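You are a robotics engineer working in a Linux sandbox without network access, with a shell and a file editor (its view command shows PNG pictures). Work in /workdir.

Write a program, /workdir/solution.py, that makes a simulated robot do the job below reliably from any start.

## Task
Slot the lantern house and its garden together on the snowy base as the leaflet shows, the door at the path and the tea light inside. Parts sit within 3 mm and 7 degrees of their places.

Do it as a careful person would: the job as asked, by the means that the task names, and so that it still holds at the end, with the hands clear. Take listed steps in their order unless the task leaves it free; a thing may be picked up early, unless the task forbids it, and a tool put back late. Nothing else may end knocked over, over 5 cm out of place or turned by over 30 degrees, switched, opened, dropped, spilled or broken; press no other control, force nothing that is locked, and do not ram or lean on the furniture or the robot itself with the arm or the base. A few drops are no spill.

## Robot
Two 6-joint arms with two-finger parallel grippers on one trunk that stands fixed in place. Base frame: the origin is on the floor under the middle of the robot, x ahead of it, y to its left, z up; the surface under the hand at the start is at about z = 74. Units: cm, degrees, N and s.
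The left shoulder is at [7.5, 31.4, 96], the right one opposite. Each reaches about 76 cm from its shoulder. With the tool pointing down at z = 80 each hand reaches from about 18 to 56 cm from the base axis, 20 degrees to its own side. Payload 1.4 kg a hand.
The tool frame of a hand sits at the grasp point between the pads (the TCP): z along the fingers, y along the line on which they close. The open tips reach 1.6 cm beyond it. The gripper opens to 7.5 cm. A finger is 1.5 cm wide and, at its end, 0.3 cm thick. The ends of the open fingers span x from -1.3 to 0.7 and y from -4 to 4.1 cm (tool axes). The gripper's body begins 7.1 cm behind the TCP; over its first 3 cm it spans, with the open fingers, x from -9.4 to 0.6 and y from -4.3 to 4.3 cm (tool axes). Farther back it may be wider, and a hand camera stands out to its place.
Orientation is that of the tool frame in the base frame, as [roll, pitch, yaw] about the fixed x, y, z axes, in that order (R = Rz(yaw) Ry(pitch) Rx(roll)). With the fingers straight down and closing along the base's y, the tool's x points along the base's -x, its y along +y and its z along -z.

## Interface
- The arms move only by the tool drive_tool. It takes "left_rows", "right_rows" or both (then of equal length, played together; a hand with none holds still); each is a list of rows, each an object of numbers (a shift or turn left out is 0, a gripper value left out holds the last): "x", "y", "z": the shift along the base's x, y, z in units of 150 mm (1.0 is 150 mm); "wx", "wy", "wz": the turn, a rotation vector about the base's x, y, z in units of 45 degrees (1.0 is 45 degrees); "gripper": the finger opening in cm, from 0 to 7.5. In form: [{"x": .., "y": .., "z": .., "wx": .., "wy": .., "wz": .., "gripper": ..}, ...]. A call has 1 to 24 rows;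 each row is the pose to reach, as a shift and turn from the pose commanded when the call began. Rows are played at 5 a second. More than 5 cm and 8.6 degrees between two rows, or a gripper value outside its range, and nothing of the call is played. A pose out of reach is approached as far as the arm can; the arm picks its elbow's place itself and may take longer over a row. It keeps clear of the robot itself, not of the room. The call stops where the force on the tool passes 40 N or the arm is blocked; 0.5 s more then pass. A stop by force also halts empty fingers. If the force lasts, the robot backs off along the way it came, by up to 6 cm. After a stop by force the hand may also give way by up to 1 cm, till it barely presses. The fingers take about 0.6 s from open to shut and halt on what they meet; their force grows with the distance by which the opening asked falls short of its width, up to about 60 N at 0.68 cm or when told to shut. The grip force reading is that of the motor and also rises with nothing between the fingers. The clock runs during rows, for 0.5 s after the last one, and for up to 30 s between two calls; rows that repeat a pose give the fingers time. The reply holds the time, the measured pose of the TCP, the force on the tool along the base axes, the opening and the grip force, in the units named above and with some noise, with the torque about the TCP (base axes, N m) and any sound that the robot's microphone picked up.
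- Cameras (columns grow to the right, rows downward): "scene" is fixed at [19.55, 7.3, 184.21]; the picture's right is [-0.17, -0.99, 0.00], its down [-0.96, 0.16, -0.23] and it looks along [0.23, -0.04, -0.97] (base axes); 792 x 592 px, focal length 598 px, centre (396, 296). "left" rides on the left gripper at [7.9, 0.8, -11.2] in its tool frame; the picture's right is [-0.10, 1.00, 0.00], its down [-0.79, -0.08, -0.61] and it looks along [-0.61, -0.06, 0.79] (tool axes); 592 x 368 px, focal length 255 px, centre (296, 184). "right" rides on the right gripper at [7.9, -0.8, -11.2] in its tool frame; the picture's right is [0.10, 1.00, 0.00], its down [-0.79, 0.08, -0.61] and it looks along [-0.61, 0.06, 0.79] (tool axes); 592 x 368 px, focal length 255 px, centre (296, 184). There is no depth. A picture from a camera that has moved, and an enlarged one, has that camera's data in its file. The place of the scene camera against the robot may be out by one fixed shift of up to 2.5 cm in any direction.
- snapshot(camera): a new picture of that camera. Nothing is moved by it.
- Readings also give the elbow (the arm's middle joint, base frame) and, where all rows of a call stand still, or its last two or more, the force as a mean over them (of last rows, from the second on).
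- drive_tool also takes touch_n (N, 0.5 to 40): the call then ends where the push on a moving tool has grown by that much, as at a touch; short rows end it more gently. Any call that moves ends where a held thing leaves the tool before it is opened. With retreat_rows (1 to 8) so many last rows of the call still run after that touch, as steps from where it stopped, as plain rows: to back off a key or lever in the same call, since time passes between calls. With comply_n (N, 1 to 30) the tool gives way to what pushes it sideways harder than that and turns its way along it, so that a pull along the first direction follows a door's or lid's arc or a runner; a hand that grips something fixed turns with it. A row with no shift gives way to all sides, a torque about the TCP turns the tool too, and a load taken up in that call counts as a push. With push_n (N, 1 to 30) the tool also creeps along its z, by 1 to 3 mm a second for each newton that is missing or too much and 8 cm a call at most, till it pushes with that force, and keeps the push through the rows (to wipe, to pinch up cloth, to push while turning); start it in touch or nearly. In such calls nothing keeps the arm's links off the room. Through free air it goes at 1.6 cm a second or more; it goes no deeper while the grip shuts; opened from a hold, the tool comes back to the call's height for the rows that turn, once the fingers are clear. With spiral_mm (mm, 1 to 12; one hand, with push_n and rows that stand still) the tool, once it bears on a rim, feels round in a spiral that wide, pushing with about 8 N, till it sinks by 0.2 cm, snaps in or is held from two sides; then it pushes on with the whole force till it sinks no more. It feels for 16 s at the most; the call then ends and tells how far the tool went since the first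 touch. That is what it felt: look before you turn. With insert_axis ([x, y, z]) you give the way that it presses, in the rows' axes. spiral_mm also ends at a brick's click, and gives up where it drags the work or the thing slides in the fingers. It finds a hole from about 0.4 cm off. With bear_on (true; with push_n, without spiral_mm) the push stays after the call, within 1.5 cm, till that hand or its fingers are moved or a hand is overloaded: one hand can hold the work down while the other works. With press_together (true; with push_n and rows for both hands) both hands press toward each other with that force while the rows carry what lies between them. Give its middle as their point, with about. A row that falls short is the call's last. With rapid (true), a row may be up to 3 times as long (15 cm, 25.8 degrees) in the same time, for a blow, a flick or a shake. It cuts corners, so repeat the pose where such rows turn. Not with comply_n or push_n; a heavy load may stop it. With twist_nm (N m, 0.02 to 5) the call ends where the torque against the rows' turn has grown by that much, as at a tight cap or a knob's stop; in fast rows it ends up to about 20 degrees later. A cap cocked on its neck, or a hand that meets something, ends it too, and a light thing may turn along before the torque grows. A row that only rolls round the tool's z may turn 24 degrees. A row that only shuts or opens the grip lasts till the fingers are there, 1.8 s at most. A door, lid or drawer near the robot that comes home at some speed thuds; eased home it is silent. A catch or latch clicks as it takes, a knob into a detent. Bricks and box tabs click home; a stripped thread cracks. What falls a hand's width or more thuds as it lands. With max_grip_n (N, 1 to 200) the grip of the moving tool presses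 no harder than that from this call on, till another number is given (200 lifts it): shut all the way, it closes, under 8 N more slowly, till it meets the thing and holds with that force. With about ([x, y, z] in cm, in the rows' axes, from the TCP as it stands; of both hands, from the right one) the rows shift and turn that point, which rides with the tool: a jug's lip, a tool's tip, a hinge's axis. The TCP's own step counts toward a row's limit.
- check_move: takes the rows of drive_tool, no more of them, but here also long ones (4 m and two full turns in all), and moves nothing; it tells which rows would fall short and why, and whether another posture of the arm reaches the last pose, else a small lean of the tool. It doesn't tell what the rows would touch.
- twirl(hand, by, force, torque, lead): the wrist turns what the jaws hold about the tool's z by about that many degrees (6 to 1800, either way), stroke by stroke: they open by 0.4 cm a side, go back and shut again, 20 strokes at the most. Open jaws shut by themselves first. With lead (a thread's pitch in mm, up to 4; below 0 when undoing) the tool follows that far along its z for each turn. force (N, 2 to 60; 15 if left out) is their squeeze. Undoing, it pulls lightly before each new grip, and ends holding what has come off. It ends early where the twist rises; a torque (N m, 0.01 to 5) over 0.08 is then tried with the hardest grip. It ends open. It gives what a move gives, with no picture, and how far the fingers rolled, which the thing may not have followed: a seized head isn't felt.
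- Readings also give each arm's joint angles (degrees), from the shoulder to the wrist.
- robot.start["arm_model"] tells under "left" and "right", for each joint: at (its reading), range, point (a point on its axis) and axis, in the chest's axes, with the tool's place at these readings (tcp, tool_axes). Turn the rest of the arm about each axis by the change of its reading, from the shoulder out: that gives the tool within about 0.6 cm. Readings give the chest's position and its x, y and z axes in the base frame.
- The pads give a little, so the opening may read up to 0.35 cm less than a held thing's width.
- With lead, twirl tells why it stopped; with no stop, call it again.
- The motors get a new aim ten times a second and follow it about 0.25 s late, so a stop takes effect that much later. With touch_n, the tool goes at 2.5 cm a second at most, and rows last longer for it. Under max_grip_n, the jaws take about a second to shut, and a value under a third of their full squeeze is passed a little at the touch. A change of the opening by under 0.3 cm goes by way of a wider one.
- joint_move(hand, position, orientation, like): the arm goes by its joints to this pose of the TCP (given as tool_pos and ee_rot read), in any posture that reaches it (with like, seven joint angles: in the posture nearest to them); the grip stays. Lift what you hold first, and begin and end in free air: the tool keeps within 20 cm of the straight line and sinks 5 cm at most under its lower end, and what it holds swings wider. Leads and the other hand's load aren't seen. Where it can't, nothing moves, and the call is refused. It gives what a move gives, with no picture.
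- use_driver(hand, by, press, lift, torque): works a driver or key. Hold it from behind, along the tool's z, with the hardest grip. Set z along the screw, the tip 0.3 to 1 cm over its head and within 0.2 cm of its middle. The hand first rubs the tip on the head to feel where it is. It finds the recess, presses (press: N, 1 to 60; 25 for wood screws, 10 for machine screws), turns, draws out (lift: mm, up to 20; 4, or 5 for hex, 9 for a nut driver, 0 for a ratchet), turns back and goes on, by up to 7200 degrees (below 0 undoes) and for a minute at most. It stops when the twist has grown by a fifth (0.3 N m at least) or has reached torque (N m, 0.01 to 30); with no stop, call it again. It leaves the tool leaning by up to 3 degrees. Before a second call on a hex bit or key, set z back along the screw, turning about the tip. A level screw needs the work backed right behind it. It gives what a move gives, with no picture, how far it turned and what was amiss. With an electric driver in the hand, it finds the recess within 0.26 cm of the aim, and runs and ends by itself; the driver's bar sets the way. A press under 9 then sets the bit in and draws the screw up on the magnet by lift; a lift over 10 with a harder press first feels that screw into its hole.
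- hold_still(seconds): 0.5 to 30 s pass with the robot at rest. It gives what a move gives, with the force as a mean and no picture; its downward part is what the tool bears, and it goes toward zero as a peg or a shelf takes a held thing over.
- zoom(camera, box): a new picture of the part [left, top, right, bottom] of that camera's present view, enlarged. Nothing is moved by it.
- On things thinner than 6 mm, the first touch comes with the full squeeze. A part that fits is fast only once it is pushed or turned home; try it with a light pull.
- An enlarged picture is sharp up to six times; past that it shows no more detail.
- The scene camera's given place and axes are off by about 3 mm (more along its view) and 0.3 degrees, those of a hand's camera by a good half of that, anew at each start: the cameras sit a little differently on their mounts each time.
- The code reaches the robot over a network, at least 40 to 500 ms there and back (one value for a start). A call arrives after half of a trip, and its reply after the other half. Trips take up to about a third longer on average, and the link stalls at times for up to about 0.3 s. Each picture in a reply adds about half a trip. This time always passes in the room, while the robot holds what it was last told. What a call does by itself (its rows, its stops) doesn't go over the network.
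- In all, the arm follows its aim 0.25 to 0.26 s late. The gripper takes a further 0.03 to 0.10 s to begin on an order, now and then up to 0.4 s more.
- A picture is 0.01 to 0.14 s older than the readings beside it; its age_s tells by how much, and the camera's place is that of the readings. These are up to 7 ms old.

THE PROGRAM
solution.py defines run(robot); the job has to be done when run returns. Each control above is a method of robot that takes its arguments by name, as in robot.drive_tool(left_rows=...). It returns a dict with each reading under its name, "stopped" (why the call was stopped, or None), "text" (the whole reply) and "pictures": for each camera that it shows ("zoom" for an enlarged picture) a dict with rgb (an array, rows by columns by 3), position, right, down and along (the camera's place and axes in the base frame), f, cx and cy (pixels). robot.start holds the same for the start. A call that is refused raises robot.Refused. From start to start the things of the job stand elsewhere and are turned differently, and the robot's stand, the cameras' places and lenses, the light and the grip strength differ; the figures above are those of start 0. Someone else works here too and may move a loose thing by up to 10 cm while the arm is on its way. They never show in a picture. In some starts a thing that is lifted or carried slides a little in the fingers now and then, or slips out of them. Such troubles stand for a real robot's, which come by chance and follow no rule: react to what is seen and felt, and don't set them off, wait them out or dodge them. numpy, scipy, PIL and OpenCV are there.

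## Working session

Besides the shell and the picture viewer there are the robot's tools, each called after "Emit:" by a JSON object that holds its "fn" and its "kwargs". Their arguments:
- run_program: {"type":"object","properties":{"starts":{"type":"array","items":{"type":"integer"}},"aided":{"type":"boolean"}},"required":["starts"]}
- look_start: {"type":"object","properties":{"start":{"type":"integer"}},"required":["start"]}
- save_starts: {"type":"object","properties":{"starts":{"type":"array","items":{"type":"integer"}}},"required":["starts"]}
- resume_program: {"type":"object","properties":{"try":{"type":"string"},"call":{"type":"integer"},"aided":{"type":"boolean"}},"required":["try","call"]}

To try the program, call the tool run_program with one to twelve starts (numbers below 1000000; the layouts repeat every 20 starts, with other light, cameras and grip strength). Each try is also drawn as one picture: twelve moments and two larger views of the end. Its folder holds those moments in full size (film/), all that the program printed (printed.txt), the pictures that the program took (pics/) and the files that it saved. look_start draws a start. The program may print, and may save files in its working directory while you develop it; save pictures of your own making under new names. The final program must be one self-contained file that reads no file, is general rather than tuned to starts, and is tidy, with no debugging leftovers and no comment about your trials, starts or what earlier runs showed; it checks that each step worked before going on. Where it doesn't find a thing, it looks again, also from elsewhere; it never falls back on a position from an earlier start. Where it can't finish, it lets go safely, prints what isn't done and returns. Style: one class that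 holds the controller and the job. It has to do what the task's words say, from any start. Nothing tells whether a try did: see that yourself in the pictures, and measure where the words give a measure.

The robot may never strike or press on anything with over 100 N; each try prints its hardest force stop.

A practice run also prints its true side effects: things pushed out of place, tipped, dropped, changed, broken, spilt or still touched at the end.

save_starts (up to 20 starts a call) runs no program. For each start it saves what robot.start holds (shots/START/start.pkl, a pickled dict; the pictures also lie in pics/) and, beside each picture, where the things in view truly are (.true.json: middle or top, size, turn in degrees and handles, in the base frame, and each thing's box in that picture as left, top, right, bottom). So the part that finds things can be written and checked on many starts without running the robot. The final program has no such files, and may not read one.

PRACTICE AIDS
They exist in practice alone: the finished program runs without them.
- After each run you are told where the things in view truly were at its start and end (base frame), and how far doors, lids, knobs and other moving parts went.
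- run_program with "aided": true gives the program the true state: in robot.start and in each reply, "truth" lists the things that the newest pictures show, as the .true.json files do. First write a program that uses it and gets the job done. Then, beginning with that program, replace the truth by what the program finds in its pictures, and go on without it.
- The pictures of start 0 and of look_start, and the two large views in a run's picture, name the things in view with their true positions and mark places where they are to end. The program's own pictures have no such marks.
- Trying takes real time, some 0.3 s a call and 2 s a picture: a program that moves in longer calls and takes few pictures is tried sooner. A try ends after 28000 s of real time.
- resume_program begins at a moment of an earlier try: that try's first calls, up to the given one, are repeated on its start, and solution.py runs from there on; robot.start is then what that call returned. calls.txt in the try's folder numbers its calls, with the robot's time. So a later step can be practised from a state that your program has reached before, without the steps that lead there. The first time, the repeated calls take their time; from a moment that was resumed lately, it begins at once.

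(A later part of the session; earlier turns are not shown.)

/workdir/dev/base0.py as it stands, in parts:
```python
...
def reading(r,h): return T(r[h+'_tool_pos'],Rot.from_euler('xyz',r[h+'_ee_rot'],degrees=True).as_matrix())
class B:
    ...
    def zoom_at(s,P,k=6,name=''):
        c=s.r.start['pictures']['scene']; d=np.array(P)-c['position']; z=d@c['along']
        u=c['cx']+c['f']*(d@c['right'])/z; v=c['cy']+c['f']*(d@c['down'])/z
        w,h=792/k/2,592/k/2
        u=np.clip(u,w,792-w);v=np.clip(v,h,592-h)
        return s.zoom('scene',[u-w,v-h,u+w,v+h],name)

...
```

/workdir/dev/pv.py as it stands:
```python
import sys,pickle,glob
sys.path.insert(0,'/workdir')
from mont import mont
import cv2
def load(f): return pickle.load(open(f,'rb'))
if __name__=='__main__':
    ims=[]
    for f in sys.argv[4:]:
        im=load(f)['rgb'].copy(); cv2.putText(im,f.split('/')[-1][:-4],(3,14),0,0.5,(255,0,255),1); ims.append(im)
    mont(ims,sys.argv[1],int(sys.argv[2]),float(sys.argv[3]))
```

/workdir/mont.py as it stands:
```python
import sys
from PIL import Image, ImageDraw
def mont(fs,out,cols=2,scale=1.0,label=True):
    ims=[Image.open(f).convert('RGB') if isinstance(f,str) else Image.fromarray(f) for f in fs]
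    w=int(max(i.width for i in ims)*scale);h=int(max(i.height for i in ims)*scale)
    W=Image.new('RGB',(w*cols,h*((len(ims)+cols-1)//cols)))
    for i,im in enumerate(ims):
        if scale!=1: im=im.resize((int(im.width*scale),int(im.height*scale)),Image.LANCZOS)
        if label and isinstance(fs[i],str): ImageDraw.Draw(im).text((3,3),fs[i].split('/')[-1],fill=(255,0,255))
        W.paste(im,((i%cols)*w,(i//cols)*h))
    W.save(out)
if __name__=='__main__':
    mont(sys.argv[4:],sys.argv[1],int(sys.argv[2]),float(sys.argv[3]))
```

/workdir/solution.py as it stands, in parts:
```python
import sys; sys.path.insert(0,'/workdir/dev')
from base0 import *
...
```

View /tmp/a.png

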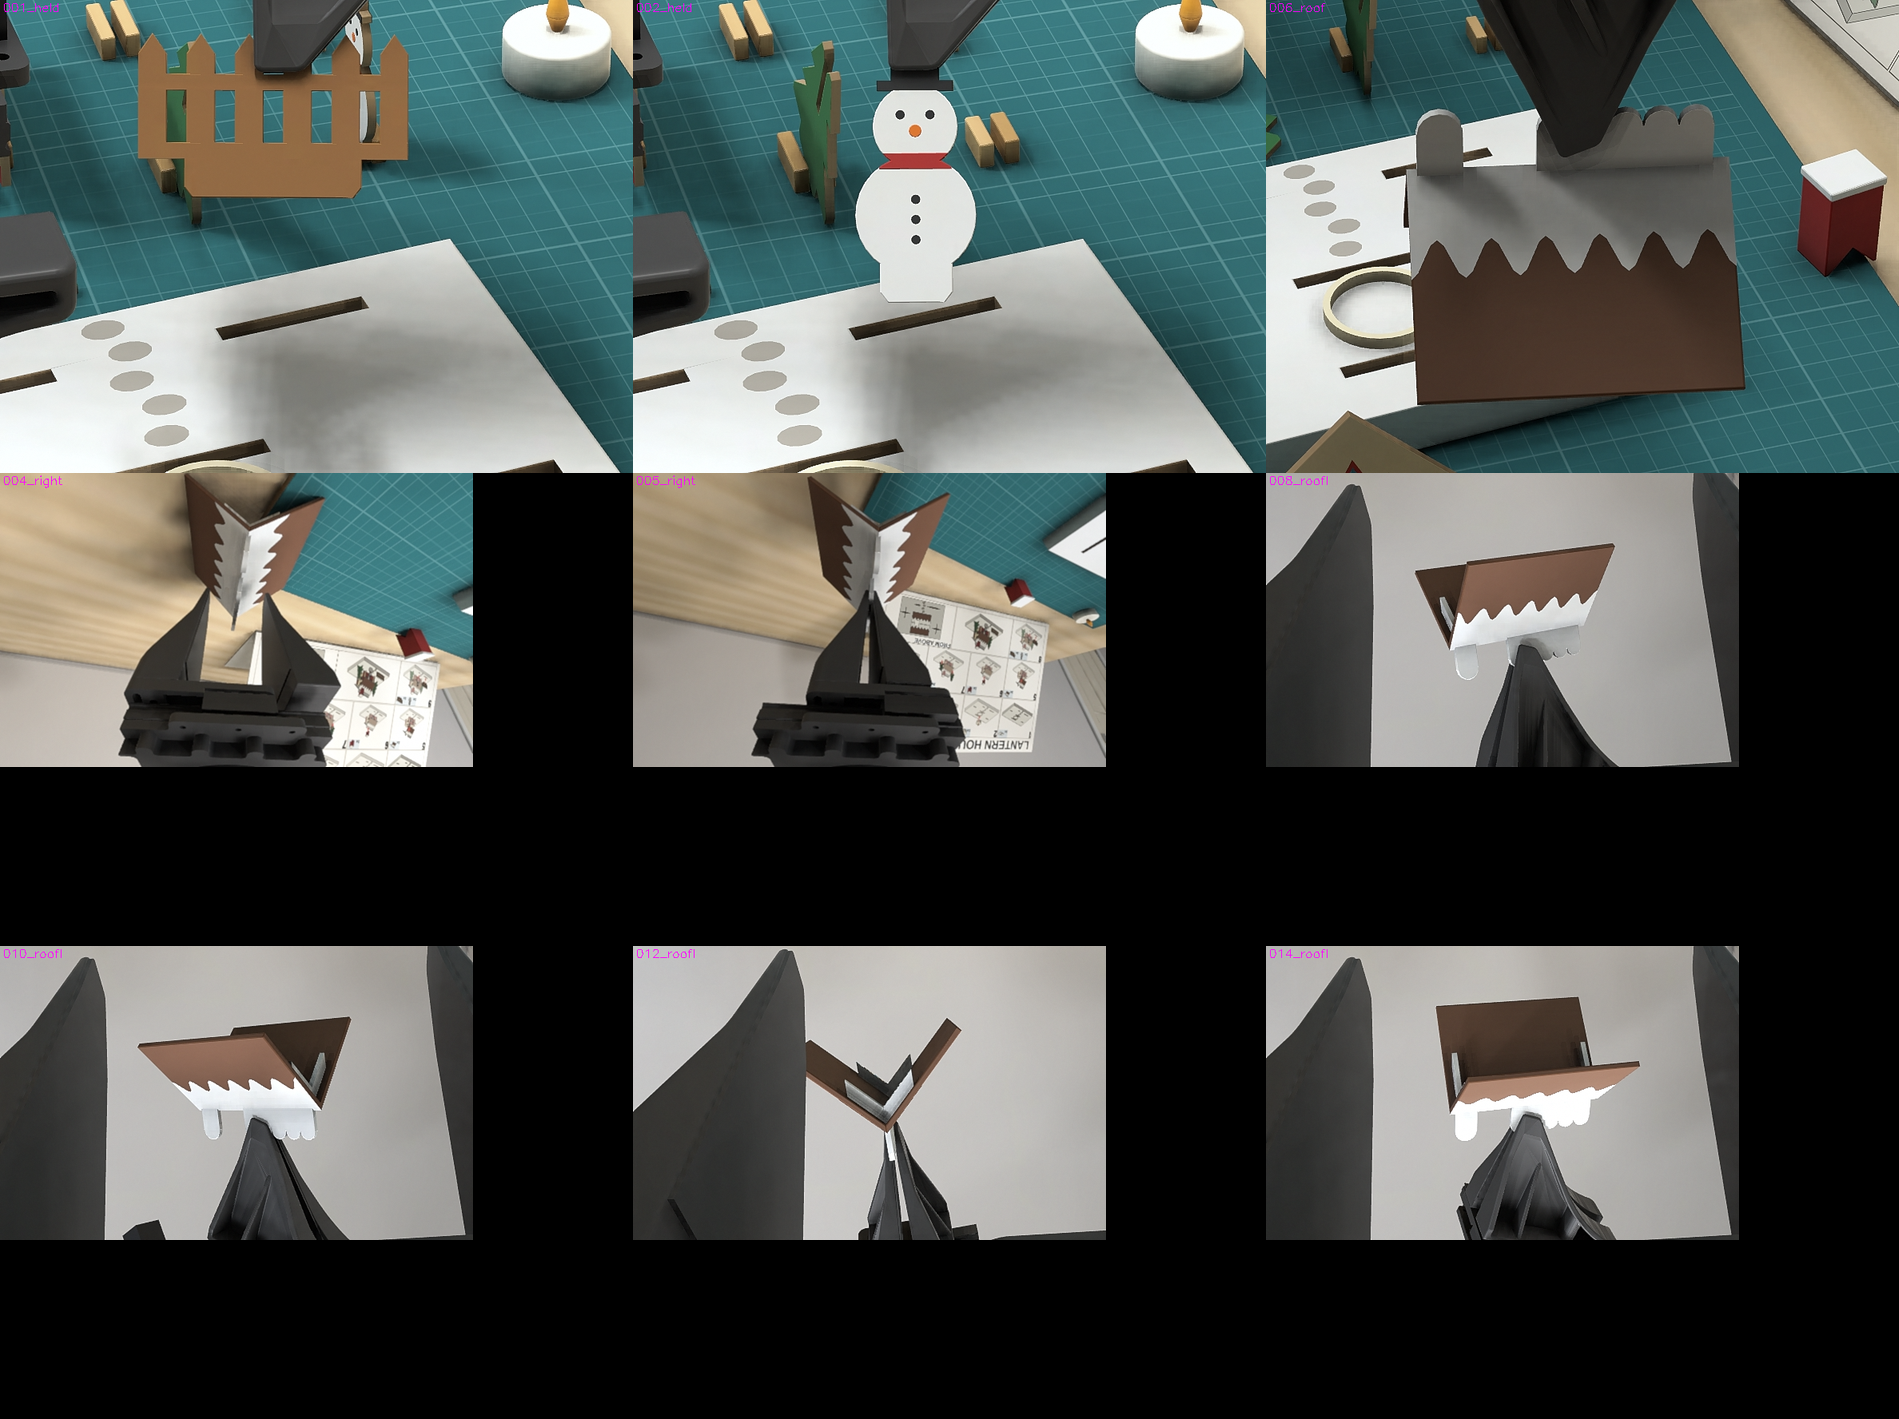

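```bash
cd /workdir; cat > dev/outl.py <<'E'
import sys; sys.path.insert(0,'/workdir/dev')
from base0 import *
from pv import load
import cv2
from scipy.optimize import least_squares
np.set_printoptions(precision=2,suppress=True,linewidth=200)
def proj(c,P):
    d=np.asarray(P,float)-c['position']; z=d@c['along']
    return np.stack([c['cx']+c['f']*(d@c['right'])/z,c['cy']+c['f']*(d@c['down'])/z],-1)
def rect(c,o,ex,ey,xr,yr,s=100):
    xs=np.arange(xr[0],xr[1],1/s); ys=np.arange(yr[1],yr[0],-1/s)
    X,Y=np.meshgrid(xs,ys); uv=(proj(c,o+X[...,None]*np.array(ex)+Y[...,None]*np.array(ey))-0.5).astype(np.float32)
    im=cv2.remap(c['rgb'],uv[...,0],uv[...,1],cv2.INTER_CUBIC)
    return im
def grid(im,xr,yr,s=100,st=0.5):
    im=im.copy(); o=im.copy()
    for x in np.arange(np.ceil(xr[0]/st)*st,xr[1],st):
        u=int(round((x-xr[0])*s)); cv2.line(o,(u,0),(u,im.shape[0]),(255,255,0) if x%1 else (255,0,255),1)
        if x%1==0: cv2.putText(im,'%g'%x,(u+2,12),0,0.45,(255,0,255),1)
    for y in np.arange(np.ceil(yr[0]/st)*st,yr[1],st):
        v=int(round((yr[1]-y)*s)); cv2.line(o,(0,v),(im.shape[1],v),(255,255,0) if y%1 else (255,0,255),1)
        if y%1==0: cv2.putText(im,'%g'%y,(2,v-2),0,0.45,(255,0,255),1)
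    return cv2.addWeighted(im,0.65,o,0.35,0)
def face(c,pts,uv):
    """plane pose from point pairs (plane cm -> pixels), nearly facing the camera"""
    M=reading(c['read'],'left'); pts=np.array(pts,float)
    def fr(x):
        R=Rot.from_rotvec(x[3:]).as_matrix()@M[:3,:3]; return M[:3,3]+M[:3,2]*5+x[:3],-R[:,0],-R[:,2]
    def f(x):
        o,ex,ey=fr(x); return np.r_[(proj(c,o+pts[:,:1]*ex+pts[:,1:]*ey)-uv).ravel(),x[3:]*20,x[:3]*0.02]
    r=least_squares(f,np.zeros(6)); print(r.fun[:-6],r.x); return fr(r.x)
E
python3 - <<'E'
import sys; sys.path.insert(0,'/workdir/dev')
from outl import *
from mont import mont
ims=[]
c=load('runs/005_start16/007_held.pkl')
hsv=c['rgb'].astype(int); 
def poly(mask,c,fr,eps=0.025):
    o,ex,ey=fr
    cs,_=cv2.findContours(mask.astype(np.uint8),cv2.RETR_CCOMP,cv2.CHAIN_APPROX_NONE)
    for k in cs:
        if len(k)>100:
            p=cv2.approxPolyDP(k,2.5,True)[:,0]; print(np.c_[p[:,0]/100+xr[0],yr[1]-p[:,1]/100].round(2).tolist())
fr=face(c,[(-4.8,6.6),(4.8,6.6),(-4.8,1),(4.8,1)],np.array([(96,1020-946),(480,1019-946),(97,1245-946),(481,1243-946)])/0.8)
xr,yr=(-5.2,5.2),(-0.4,7); im=rect(c,*fr,xr,yr); ims.append(grid(im,xr,yr))
poly((im[...,0].astype(int)-im[...,1]>50),c,fr)
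c=load('runs/006_start16/001_held.pkl')
fr=face(c,[(-3.35,1),(3.35,1),(-3.0,3.9),(3.0,3.9)],np.array([(138,159),(408,160),(151,34),(395,35)])/0.8)
xr,yr=(-3.7,3.7),(-0.4,4.5); im=rect(c,*fr,xr,yr); ims.append(grid(im,xr,yr))
poly((im[...,0].astype(int)-im[...,2]>40),c,fr)
c2=load('runs/006_start16/002_held.pkl')
o,ex,ey=fr
# same hand pose: same plane, shift to the tab's middle
from scipy.optimize import fsolve
sh=fsolve(lambda x:proj(c2,o+x[0]*ex+x[1]*ey)-np.array([916.5-633,302])/0.8,[0,0]); print(sh)
xr,yr=(-2,2),(-0.4,7); im=rect(c2,o+sh[0]*ex+sh[1]*ey,ex,ey,xr,yr); ims.append(grid(im,xr,yr))
W=np.zeros((740,1040+740+400,3),np.uint8);x=0
for im in ims: W[:im.shape[0],x:x+im.shape[1]]=im[:740]; x+=im.shape[1]
cv2.imwrite('/tmp/a.png',W[...,::-1])
E
```

```text
[-0.51  0.11  0.04  0.18  0.34 -0.36  0.12  0.07] [-0.66  0.66 -0.87 -0.    0.01 -0.03]
[[4.81, 6.59], [4.01, 6.61], [3.82, 6.26], [3.8, 3.81], [3.77, 3.77], [3.45, 3.77], [3.41, 3.91], [3.42, 6.2], [3.2, 6.61], [2.08, 6.62], [1.61, 6.58], [1.58, 6.49], [0.59, 5.61], [0.26, 5.54], [-0.25, 5.56], [-0.51, 5.67], [-0.62, 5.89], [-0.65, 6.59], [-3.22, 6.6], [-3.44, 6.17], [-3.43, 3.78], [-3.47, 3.75], [-3.76, 3.75], [-3.8, 3.79], [-3.8, 6.22], [-4.02, 6.6], [-4.79, 6.59], [-4.8, 1.01], [-2.44, 0.99], [-2.4, 0.94], [-2.39, 0.28], [-2.2, 0.04], [2.19, 0.03], [2.4, 0.31], [2.39, 0.92], [2.42, 0.99], [4.8, 1.0]]
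[[-0.29, 4.83], [0.05, 4.87], [0.35, 4.79], [0.5, 4.71], [0.72, 4.49], [0.83, 4.26], [0.87, 4.01], [0.86, 1.12], [-0.88, 1.14], [-0.88, 4.0], [-0.85, 4.26], [-0.73, 4.49], [-0.49, 4.73]]
[[-1.28, 5.38], [-1.26, 3.43], [-2.94, 3.42], [-2.97, 3.45], [-2.96, 5.34], [-2.92, 5.37]]
[[2.95, 5.38], [2.95, 3.44], [1.27, 3.43], [1.26, 5.36]]
[-1.07 -0.62  1.28 -2.2  -0.18  0.49  0.    2.32] [-1.29 -1.24  3.28  0.09  0.16  0.21]
[[3.33, 3.47], [2.99, 3.92], [2.66, 3.48], [2.65, 3.0], [2.21, 3.01], [2.14, 3.08], [2.11, 3.49], [1.9, 3.76], [1.76, 3.85], [1.46, 3.48], [1.45, 3.03], [1.41, 2.98], [0.94, 2.97], [0.87, 3.02], [0.78, 2.93], [0.62, 2.86], [-0.19, 2.84], [-0.42, 2.89], [-0.52, 3.29], [-0.52, 3.79], [-0.6, 3.9], [-0.94, 3.46], [-0.95, 3.01], [-0.98, 2.98], [-1.25, 2.97], [-1.46, 3.01], [-1.46, 3.46], [-1.8, 3.9], [-1.93, 3.74], [-2.09, 3.7], [-2.07, 3.56], [-2.13, 3.46], [-2.14, 3.01], [-2.6, 2.97], [-2.63, 3.0], [-2.63, 3.45], [-2.97, 3.9], [-3.19, 3.6], [-3.28, 3.57], [-3.32, 3.45], [-3.29, 3.36], [-3.31, 1.03], [-2.93, 0.99], [-2.78, 0.67], [-2.46, 0.77], [-2.53, 0.95], [-2.51, 1.0], [-2.23, 1.0], [-2.2, 0.97], [-2.21, 0.34], [-2.0, 0.09], [1.95, 0.06], [2.15, 0.32], [2.18, 0.96], [3.32, 0.99]]
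[[-2.6, 2.61], [-2.18, 2.61], [-2.15, 2.57], [-2.17, 1.38], [-2.64, 1.39], [-2.63, 2.59]]
[[2.62, 2.61], [2.65, 2.57], [2.64, 1.78], [2.6, 1.75], [2.54, 1.8], [2.51, 1.57], [2.41, 1.37], [2.15, 1.36], [2.11, 1.4], [2.12, 2.58], [2.25, 2.61], [2.3, 2.57], [2.36, 2.21], [2.41, 2.23], [2.41, 2.18], [2.48, 2.18], [2.47, 2.59]]
[[0.95, 2.62], [1.39, 2.62], [1.44, 2.58], [1.43, 1.38], [1.4, 1.35], [0.93, 1.35], [0.9, 1.39], [0.91, 2.59]]
[[-0.25, 2.62], [0.23, 2.6], [0.23, 1.39], [0.18, 1.35], [-0.26, 1.35], [-0.29, 1.38], [-0.29, 2.53]]
[[-1.42, 2.62], [-1.0, 2.62], [-0.95, 2.58], [-0.96, 1.39], [-0.99, 1.36], [-1.44, 1.36], [-1.47, 1.39], [-1.47, 2.55]]
[[2.24, 4.04], [2.21, 4.0], [2.24, 3.68], [2.28, 3.61], [2.31, 3.61], [2.3, 3.65], [2.38, 3.61], [2.37, 3.98]]
[[-3.7, 4.5], [-3.68, 3.81], [-3.3, 3.83], [-3.28, 3.94], [-3.56, 4.5]]
[ 0.2  -2.42]
```

View /tmp/a.png

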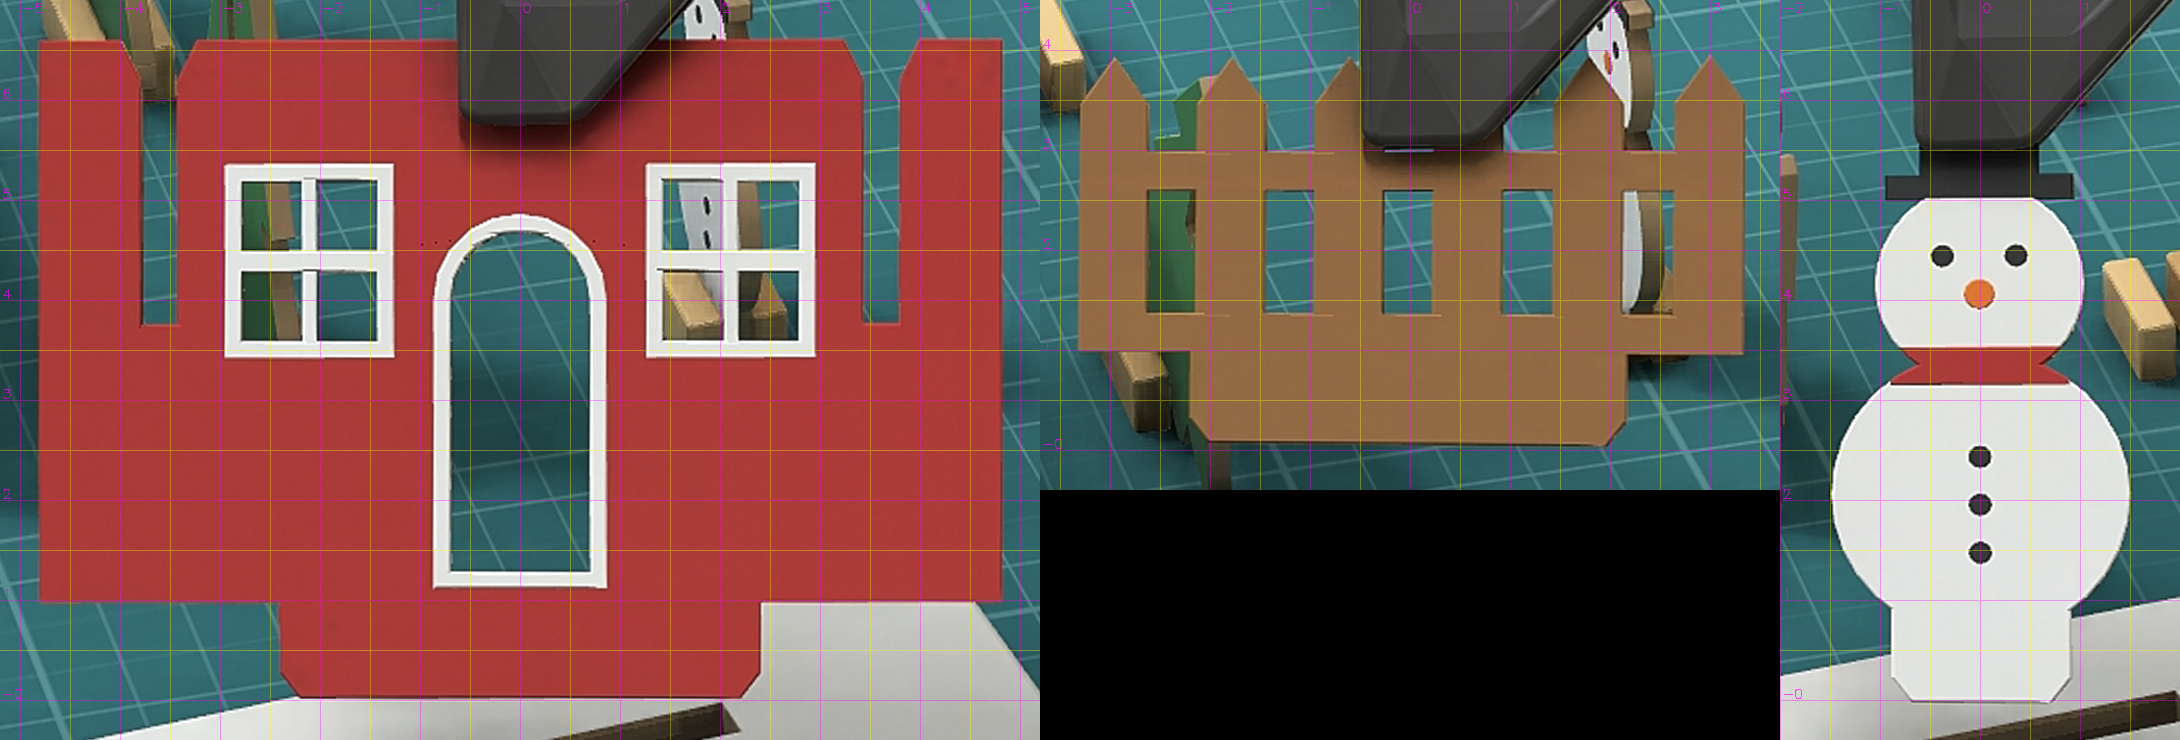

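```bash
cd /workdir; cat > dev/outl2.py <<'E'
from outl import *
from PIL import Image
def loadpic(f):
    c=json.load(open(f+'.json')); c={k:np.array(v) if isinstance(v,list) else v for k,v in c.items()}; c['rgb']=np.array(Image.open(f+'.png').convert('RGB')); return c
def adj(c,x):
    c=dict(c); R=Rot.from_rotvec(x[3:]).as_matrix(); c['position']=c['position']+x[:3]
    for k in('right','down','along'): c[k]=R@c[k]
    return c
def calib(obs):
    def f(x): return np.concatenate([(proj(adj(c,x),P)-np.array(uv)).ravel() for c,P,uv in obs]+[x[3:]*60,x[:3]*0.1])
    r=least_squares(f,np.zeros(6)); print(r.fun,r.x[:3],np.degrees(r.x[3:])); return r.x
E
python3 - <<'E'
import sys; sys.path.insert(0,'/workdir/dev')
from outl2 import *
c=loadpic('runs/002_start0/pics/005_zoom')
B0=T([55.8,13,77.1],Rz(-102))
P=(B0[:3,:3]@np.array([[-11,8,0],[11,8,0],[11,-8,0],[-11,-8,0]]).T).T+B0[:3,3]
g=cv2.cvtColor(c['rgb'],cv2.COLOR_RGB2GRAY)
# corners from line fits of the top face
m=(c['rgb'].min(2)>185).astype(np.uint8)
k=max(cv2.findContours(m,cv2.RETR_EXTERNAL,cv2.CHAIN_APPROX_NONE)[0],key=len)[:,0].astype(float)
c0=np.array([(94,86),(748,104),(733,569),(55,548)],float)
L=[]
for i in range(4):
    a,b=c0[i],c0[(i+1)%4]; d=(b-a)/np.linalg.norm(b-a); n=np.array([d[1],-d[0]]); t=(k-a)@d
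    s=k[(abs((k-a)@n)<3)&(t>20)&(t<np.linalg.norm(b-a)-20)]+0.5+0.5*n
    mu=s.mean(0); v=np.linalg.svd(s-mu)[2][1]; L.append(np.r_[v,-v@mu])
C=[np.cross(L[i-1],L[i]) for i in range(4)]; C=np.array([p[:2]/p[2] for p in C]); print(C)
x=calib([(c,P,C)]); c=adj(c,x)
xr,yr=(-11.5,11.5),(-8.5,8.5)
im=rect(c,B0[:3,3],B0[:3,0],B0[:3,1],xr,yr)
for name,mask in(('slot',im.max(2)<150),('stone',(im.max(2)<200)&(im.max(2)>150))):
    n,lab,st,ce=cv2.connectedComponentsWithStats(cv2.morphologyEx(mask.astype(np.uint8),cv2.MORPH_OPEN,np.ones((5,5))))
    for s in st[1:]:
        if 3000<s[4]<50000: print(name,np.array([(s[0]-.5+s[2]/2)/100+xr[0],yr[1]-(s[1]-.5+s[3]/2)/100,s[2]/100,s[3]/100]))
im2=rect(c,B0[:3,3]+[0,0,0.5],B0[:3,0],B0[:3,1],(-3.5,3.5),(-1,6))
a=grid(im2,(-3.5,3.5),(-1,6))
# board
c=adj(loadpic('runs/002_start0/pics/006_zoom'),x)
im3=rect(c,np.array([49.5,12,74.9]),[0,-1,0],[1,0,0],(-32,-13),(-16,8),29.1)
im3=grid(im3,(-32,-13),(-16,8),29.1,5)
# start 16
cb=load('runs/005_start16/006_base.pkl')
B1=T([39.5,6.3,77.1],Rz(-175))
P=(B1[:3,:3]@np.array([[11,-8,0],[-11,-8,0],[-11,8,0],[11,8,0],[11,8,-2.2],[-11,8,-2.2]]).T).T+B1[:3,3]
uv=(np.array([(1313,631),(1708,547),(1830,715),(1391,827),(1393,857),(1829,747)])-[1266,473])/0.8
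cg=load('runs/005_start16/002_gable.pkl'); ct=load('runs/005_start16/005_pointed.pkl')
x=calib([(cb,P,uv),(cg,[[31.5,-14.85,74.9],[39.5,-14.85,74.9]],(np.array([(730,352),(1097,271)])-[633,0])/0.8)])
g=grid(rect(adj(cg,x),np.array([35.5,-14.85,74.9]),[1,0,0],[0,0,1],(-4.5,4.5),(-0.5,9.5),70),(-4.5,4.5),(-0.5,9.5),70)
t=grid(rect(adj(ct,x),np.array([42,-20.35,74.9]),[1,0,0],[0,0,1],(-3,3),(-0.5,9.5),70),(-3,3),(-0.5,9.5),70)
print(x.tolist())
cv2.imwrite('/tmp/a.png',np.hstack([np.pad(i,((0,702-i.shape[0]),(0,0),(0,0))) for i in (a,im3,g,t)])[...,::-1])
E
```

```text
[[ 93.4   86.35]
 [747.92 105.02]
 [732.09 568.75]
 [ 55.06 547.37]]
[ 0.1  -0.31 -0.03  0.18 -0.07 -0.18 -0.    0.31  0.17 -0.31 -0.4   0.05  0.05 -0.09] [ 0.49  0.52 -0.88] [ 0.17 -0.3  -0.39]
slot [0.   5.31 4.91 0.65]
slot [-0.25  3.46  3.37  2.21]
slot [-8.31  3.52  2.51  0.65]
slot [0.36 1.48 3.61 2.21]
slot [ 0.01 -0.29  4.9   0.65]
slot [ 8.31 -1.2   2.51  0.65]
slot [ 3.01 -5.6   1.91  0.65]
slot [-5.2  -5.79  4.51  0.66]
stone [0.7  2.36 3.49 4.55]
stone [-0.02  2.6   3.69  3.59]
stone [ 0.   -1.68  1.27  0.93]
stone [-0.4  -3.09  1.28  0.93]
stone [ 0.11 -4.48  1.28  0.94]
stone [-0.3  -5.89  1.27  0.93]
stone [ 0.1  -7.19  1.27  0.93]
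[-1.66 -0.15 -0.95 -2.41  1.13 -0.18  1.03 -2.45  3.61  4.58 -0.42  3.14 -1.67 -0.44  0.3  -0.8  -0.42 -0.5  -0.04 -0.01 -0.1  -0.1 ] [-0.05 -1.02 -0.97] [-0.4  -0.47 -0.04]
[-0.05031094490712399, -1.02400534587976, -0.9663937435036671, -0.007027725572692567, -0.008272770068277995, -0.0007067261680345956]
```

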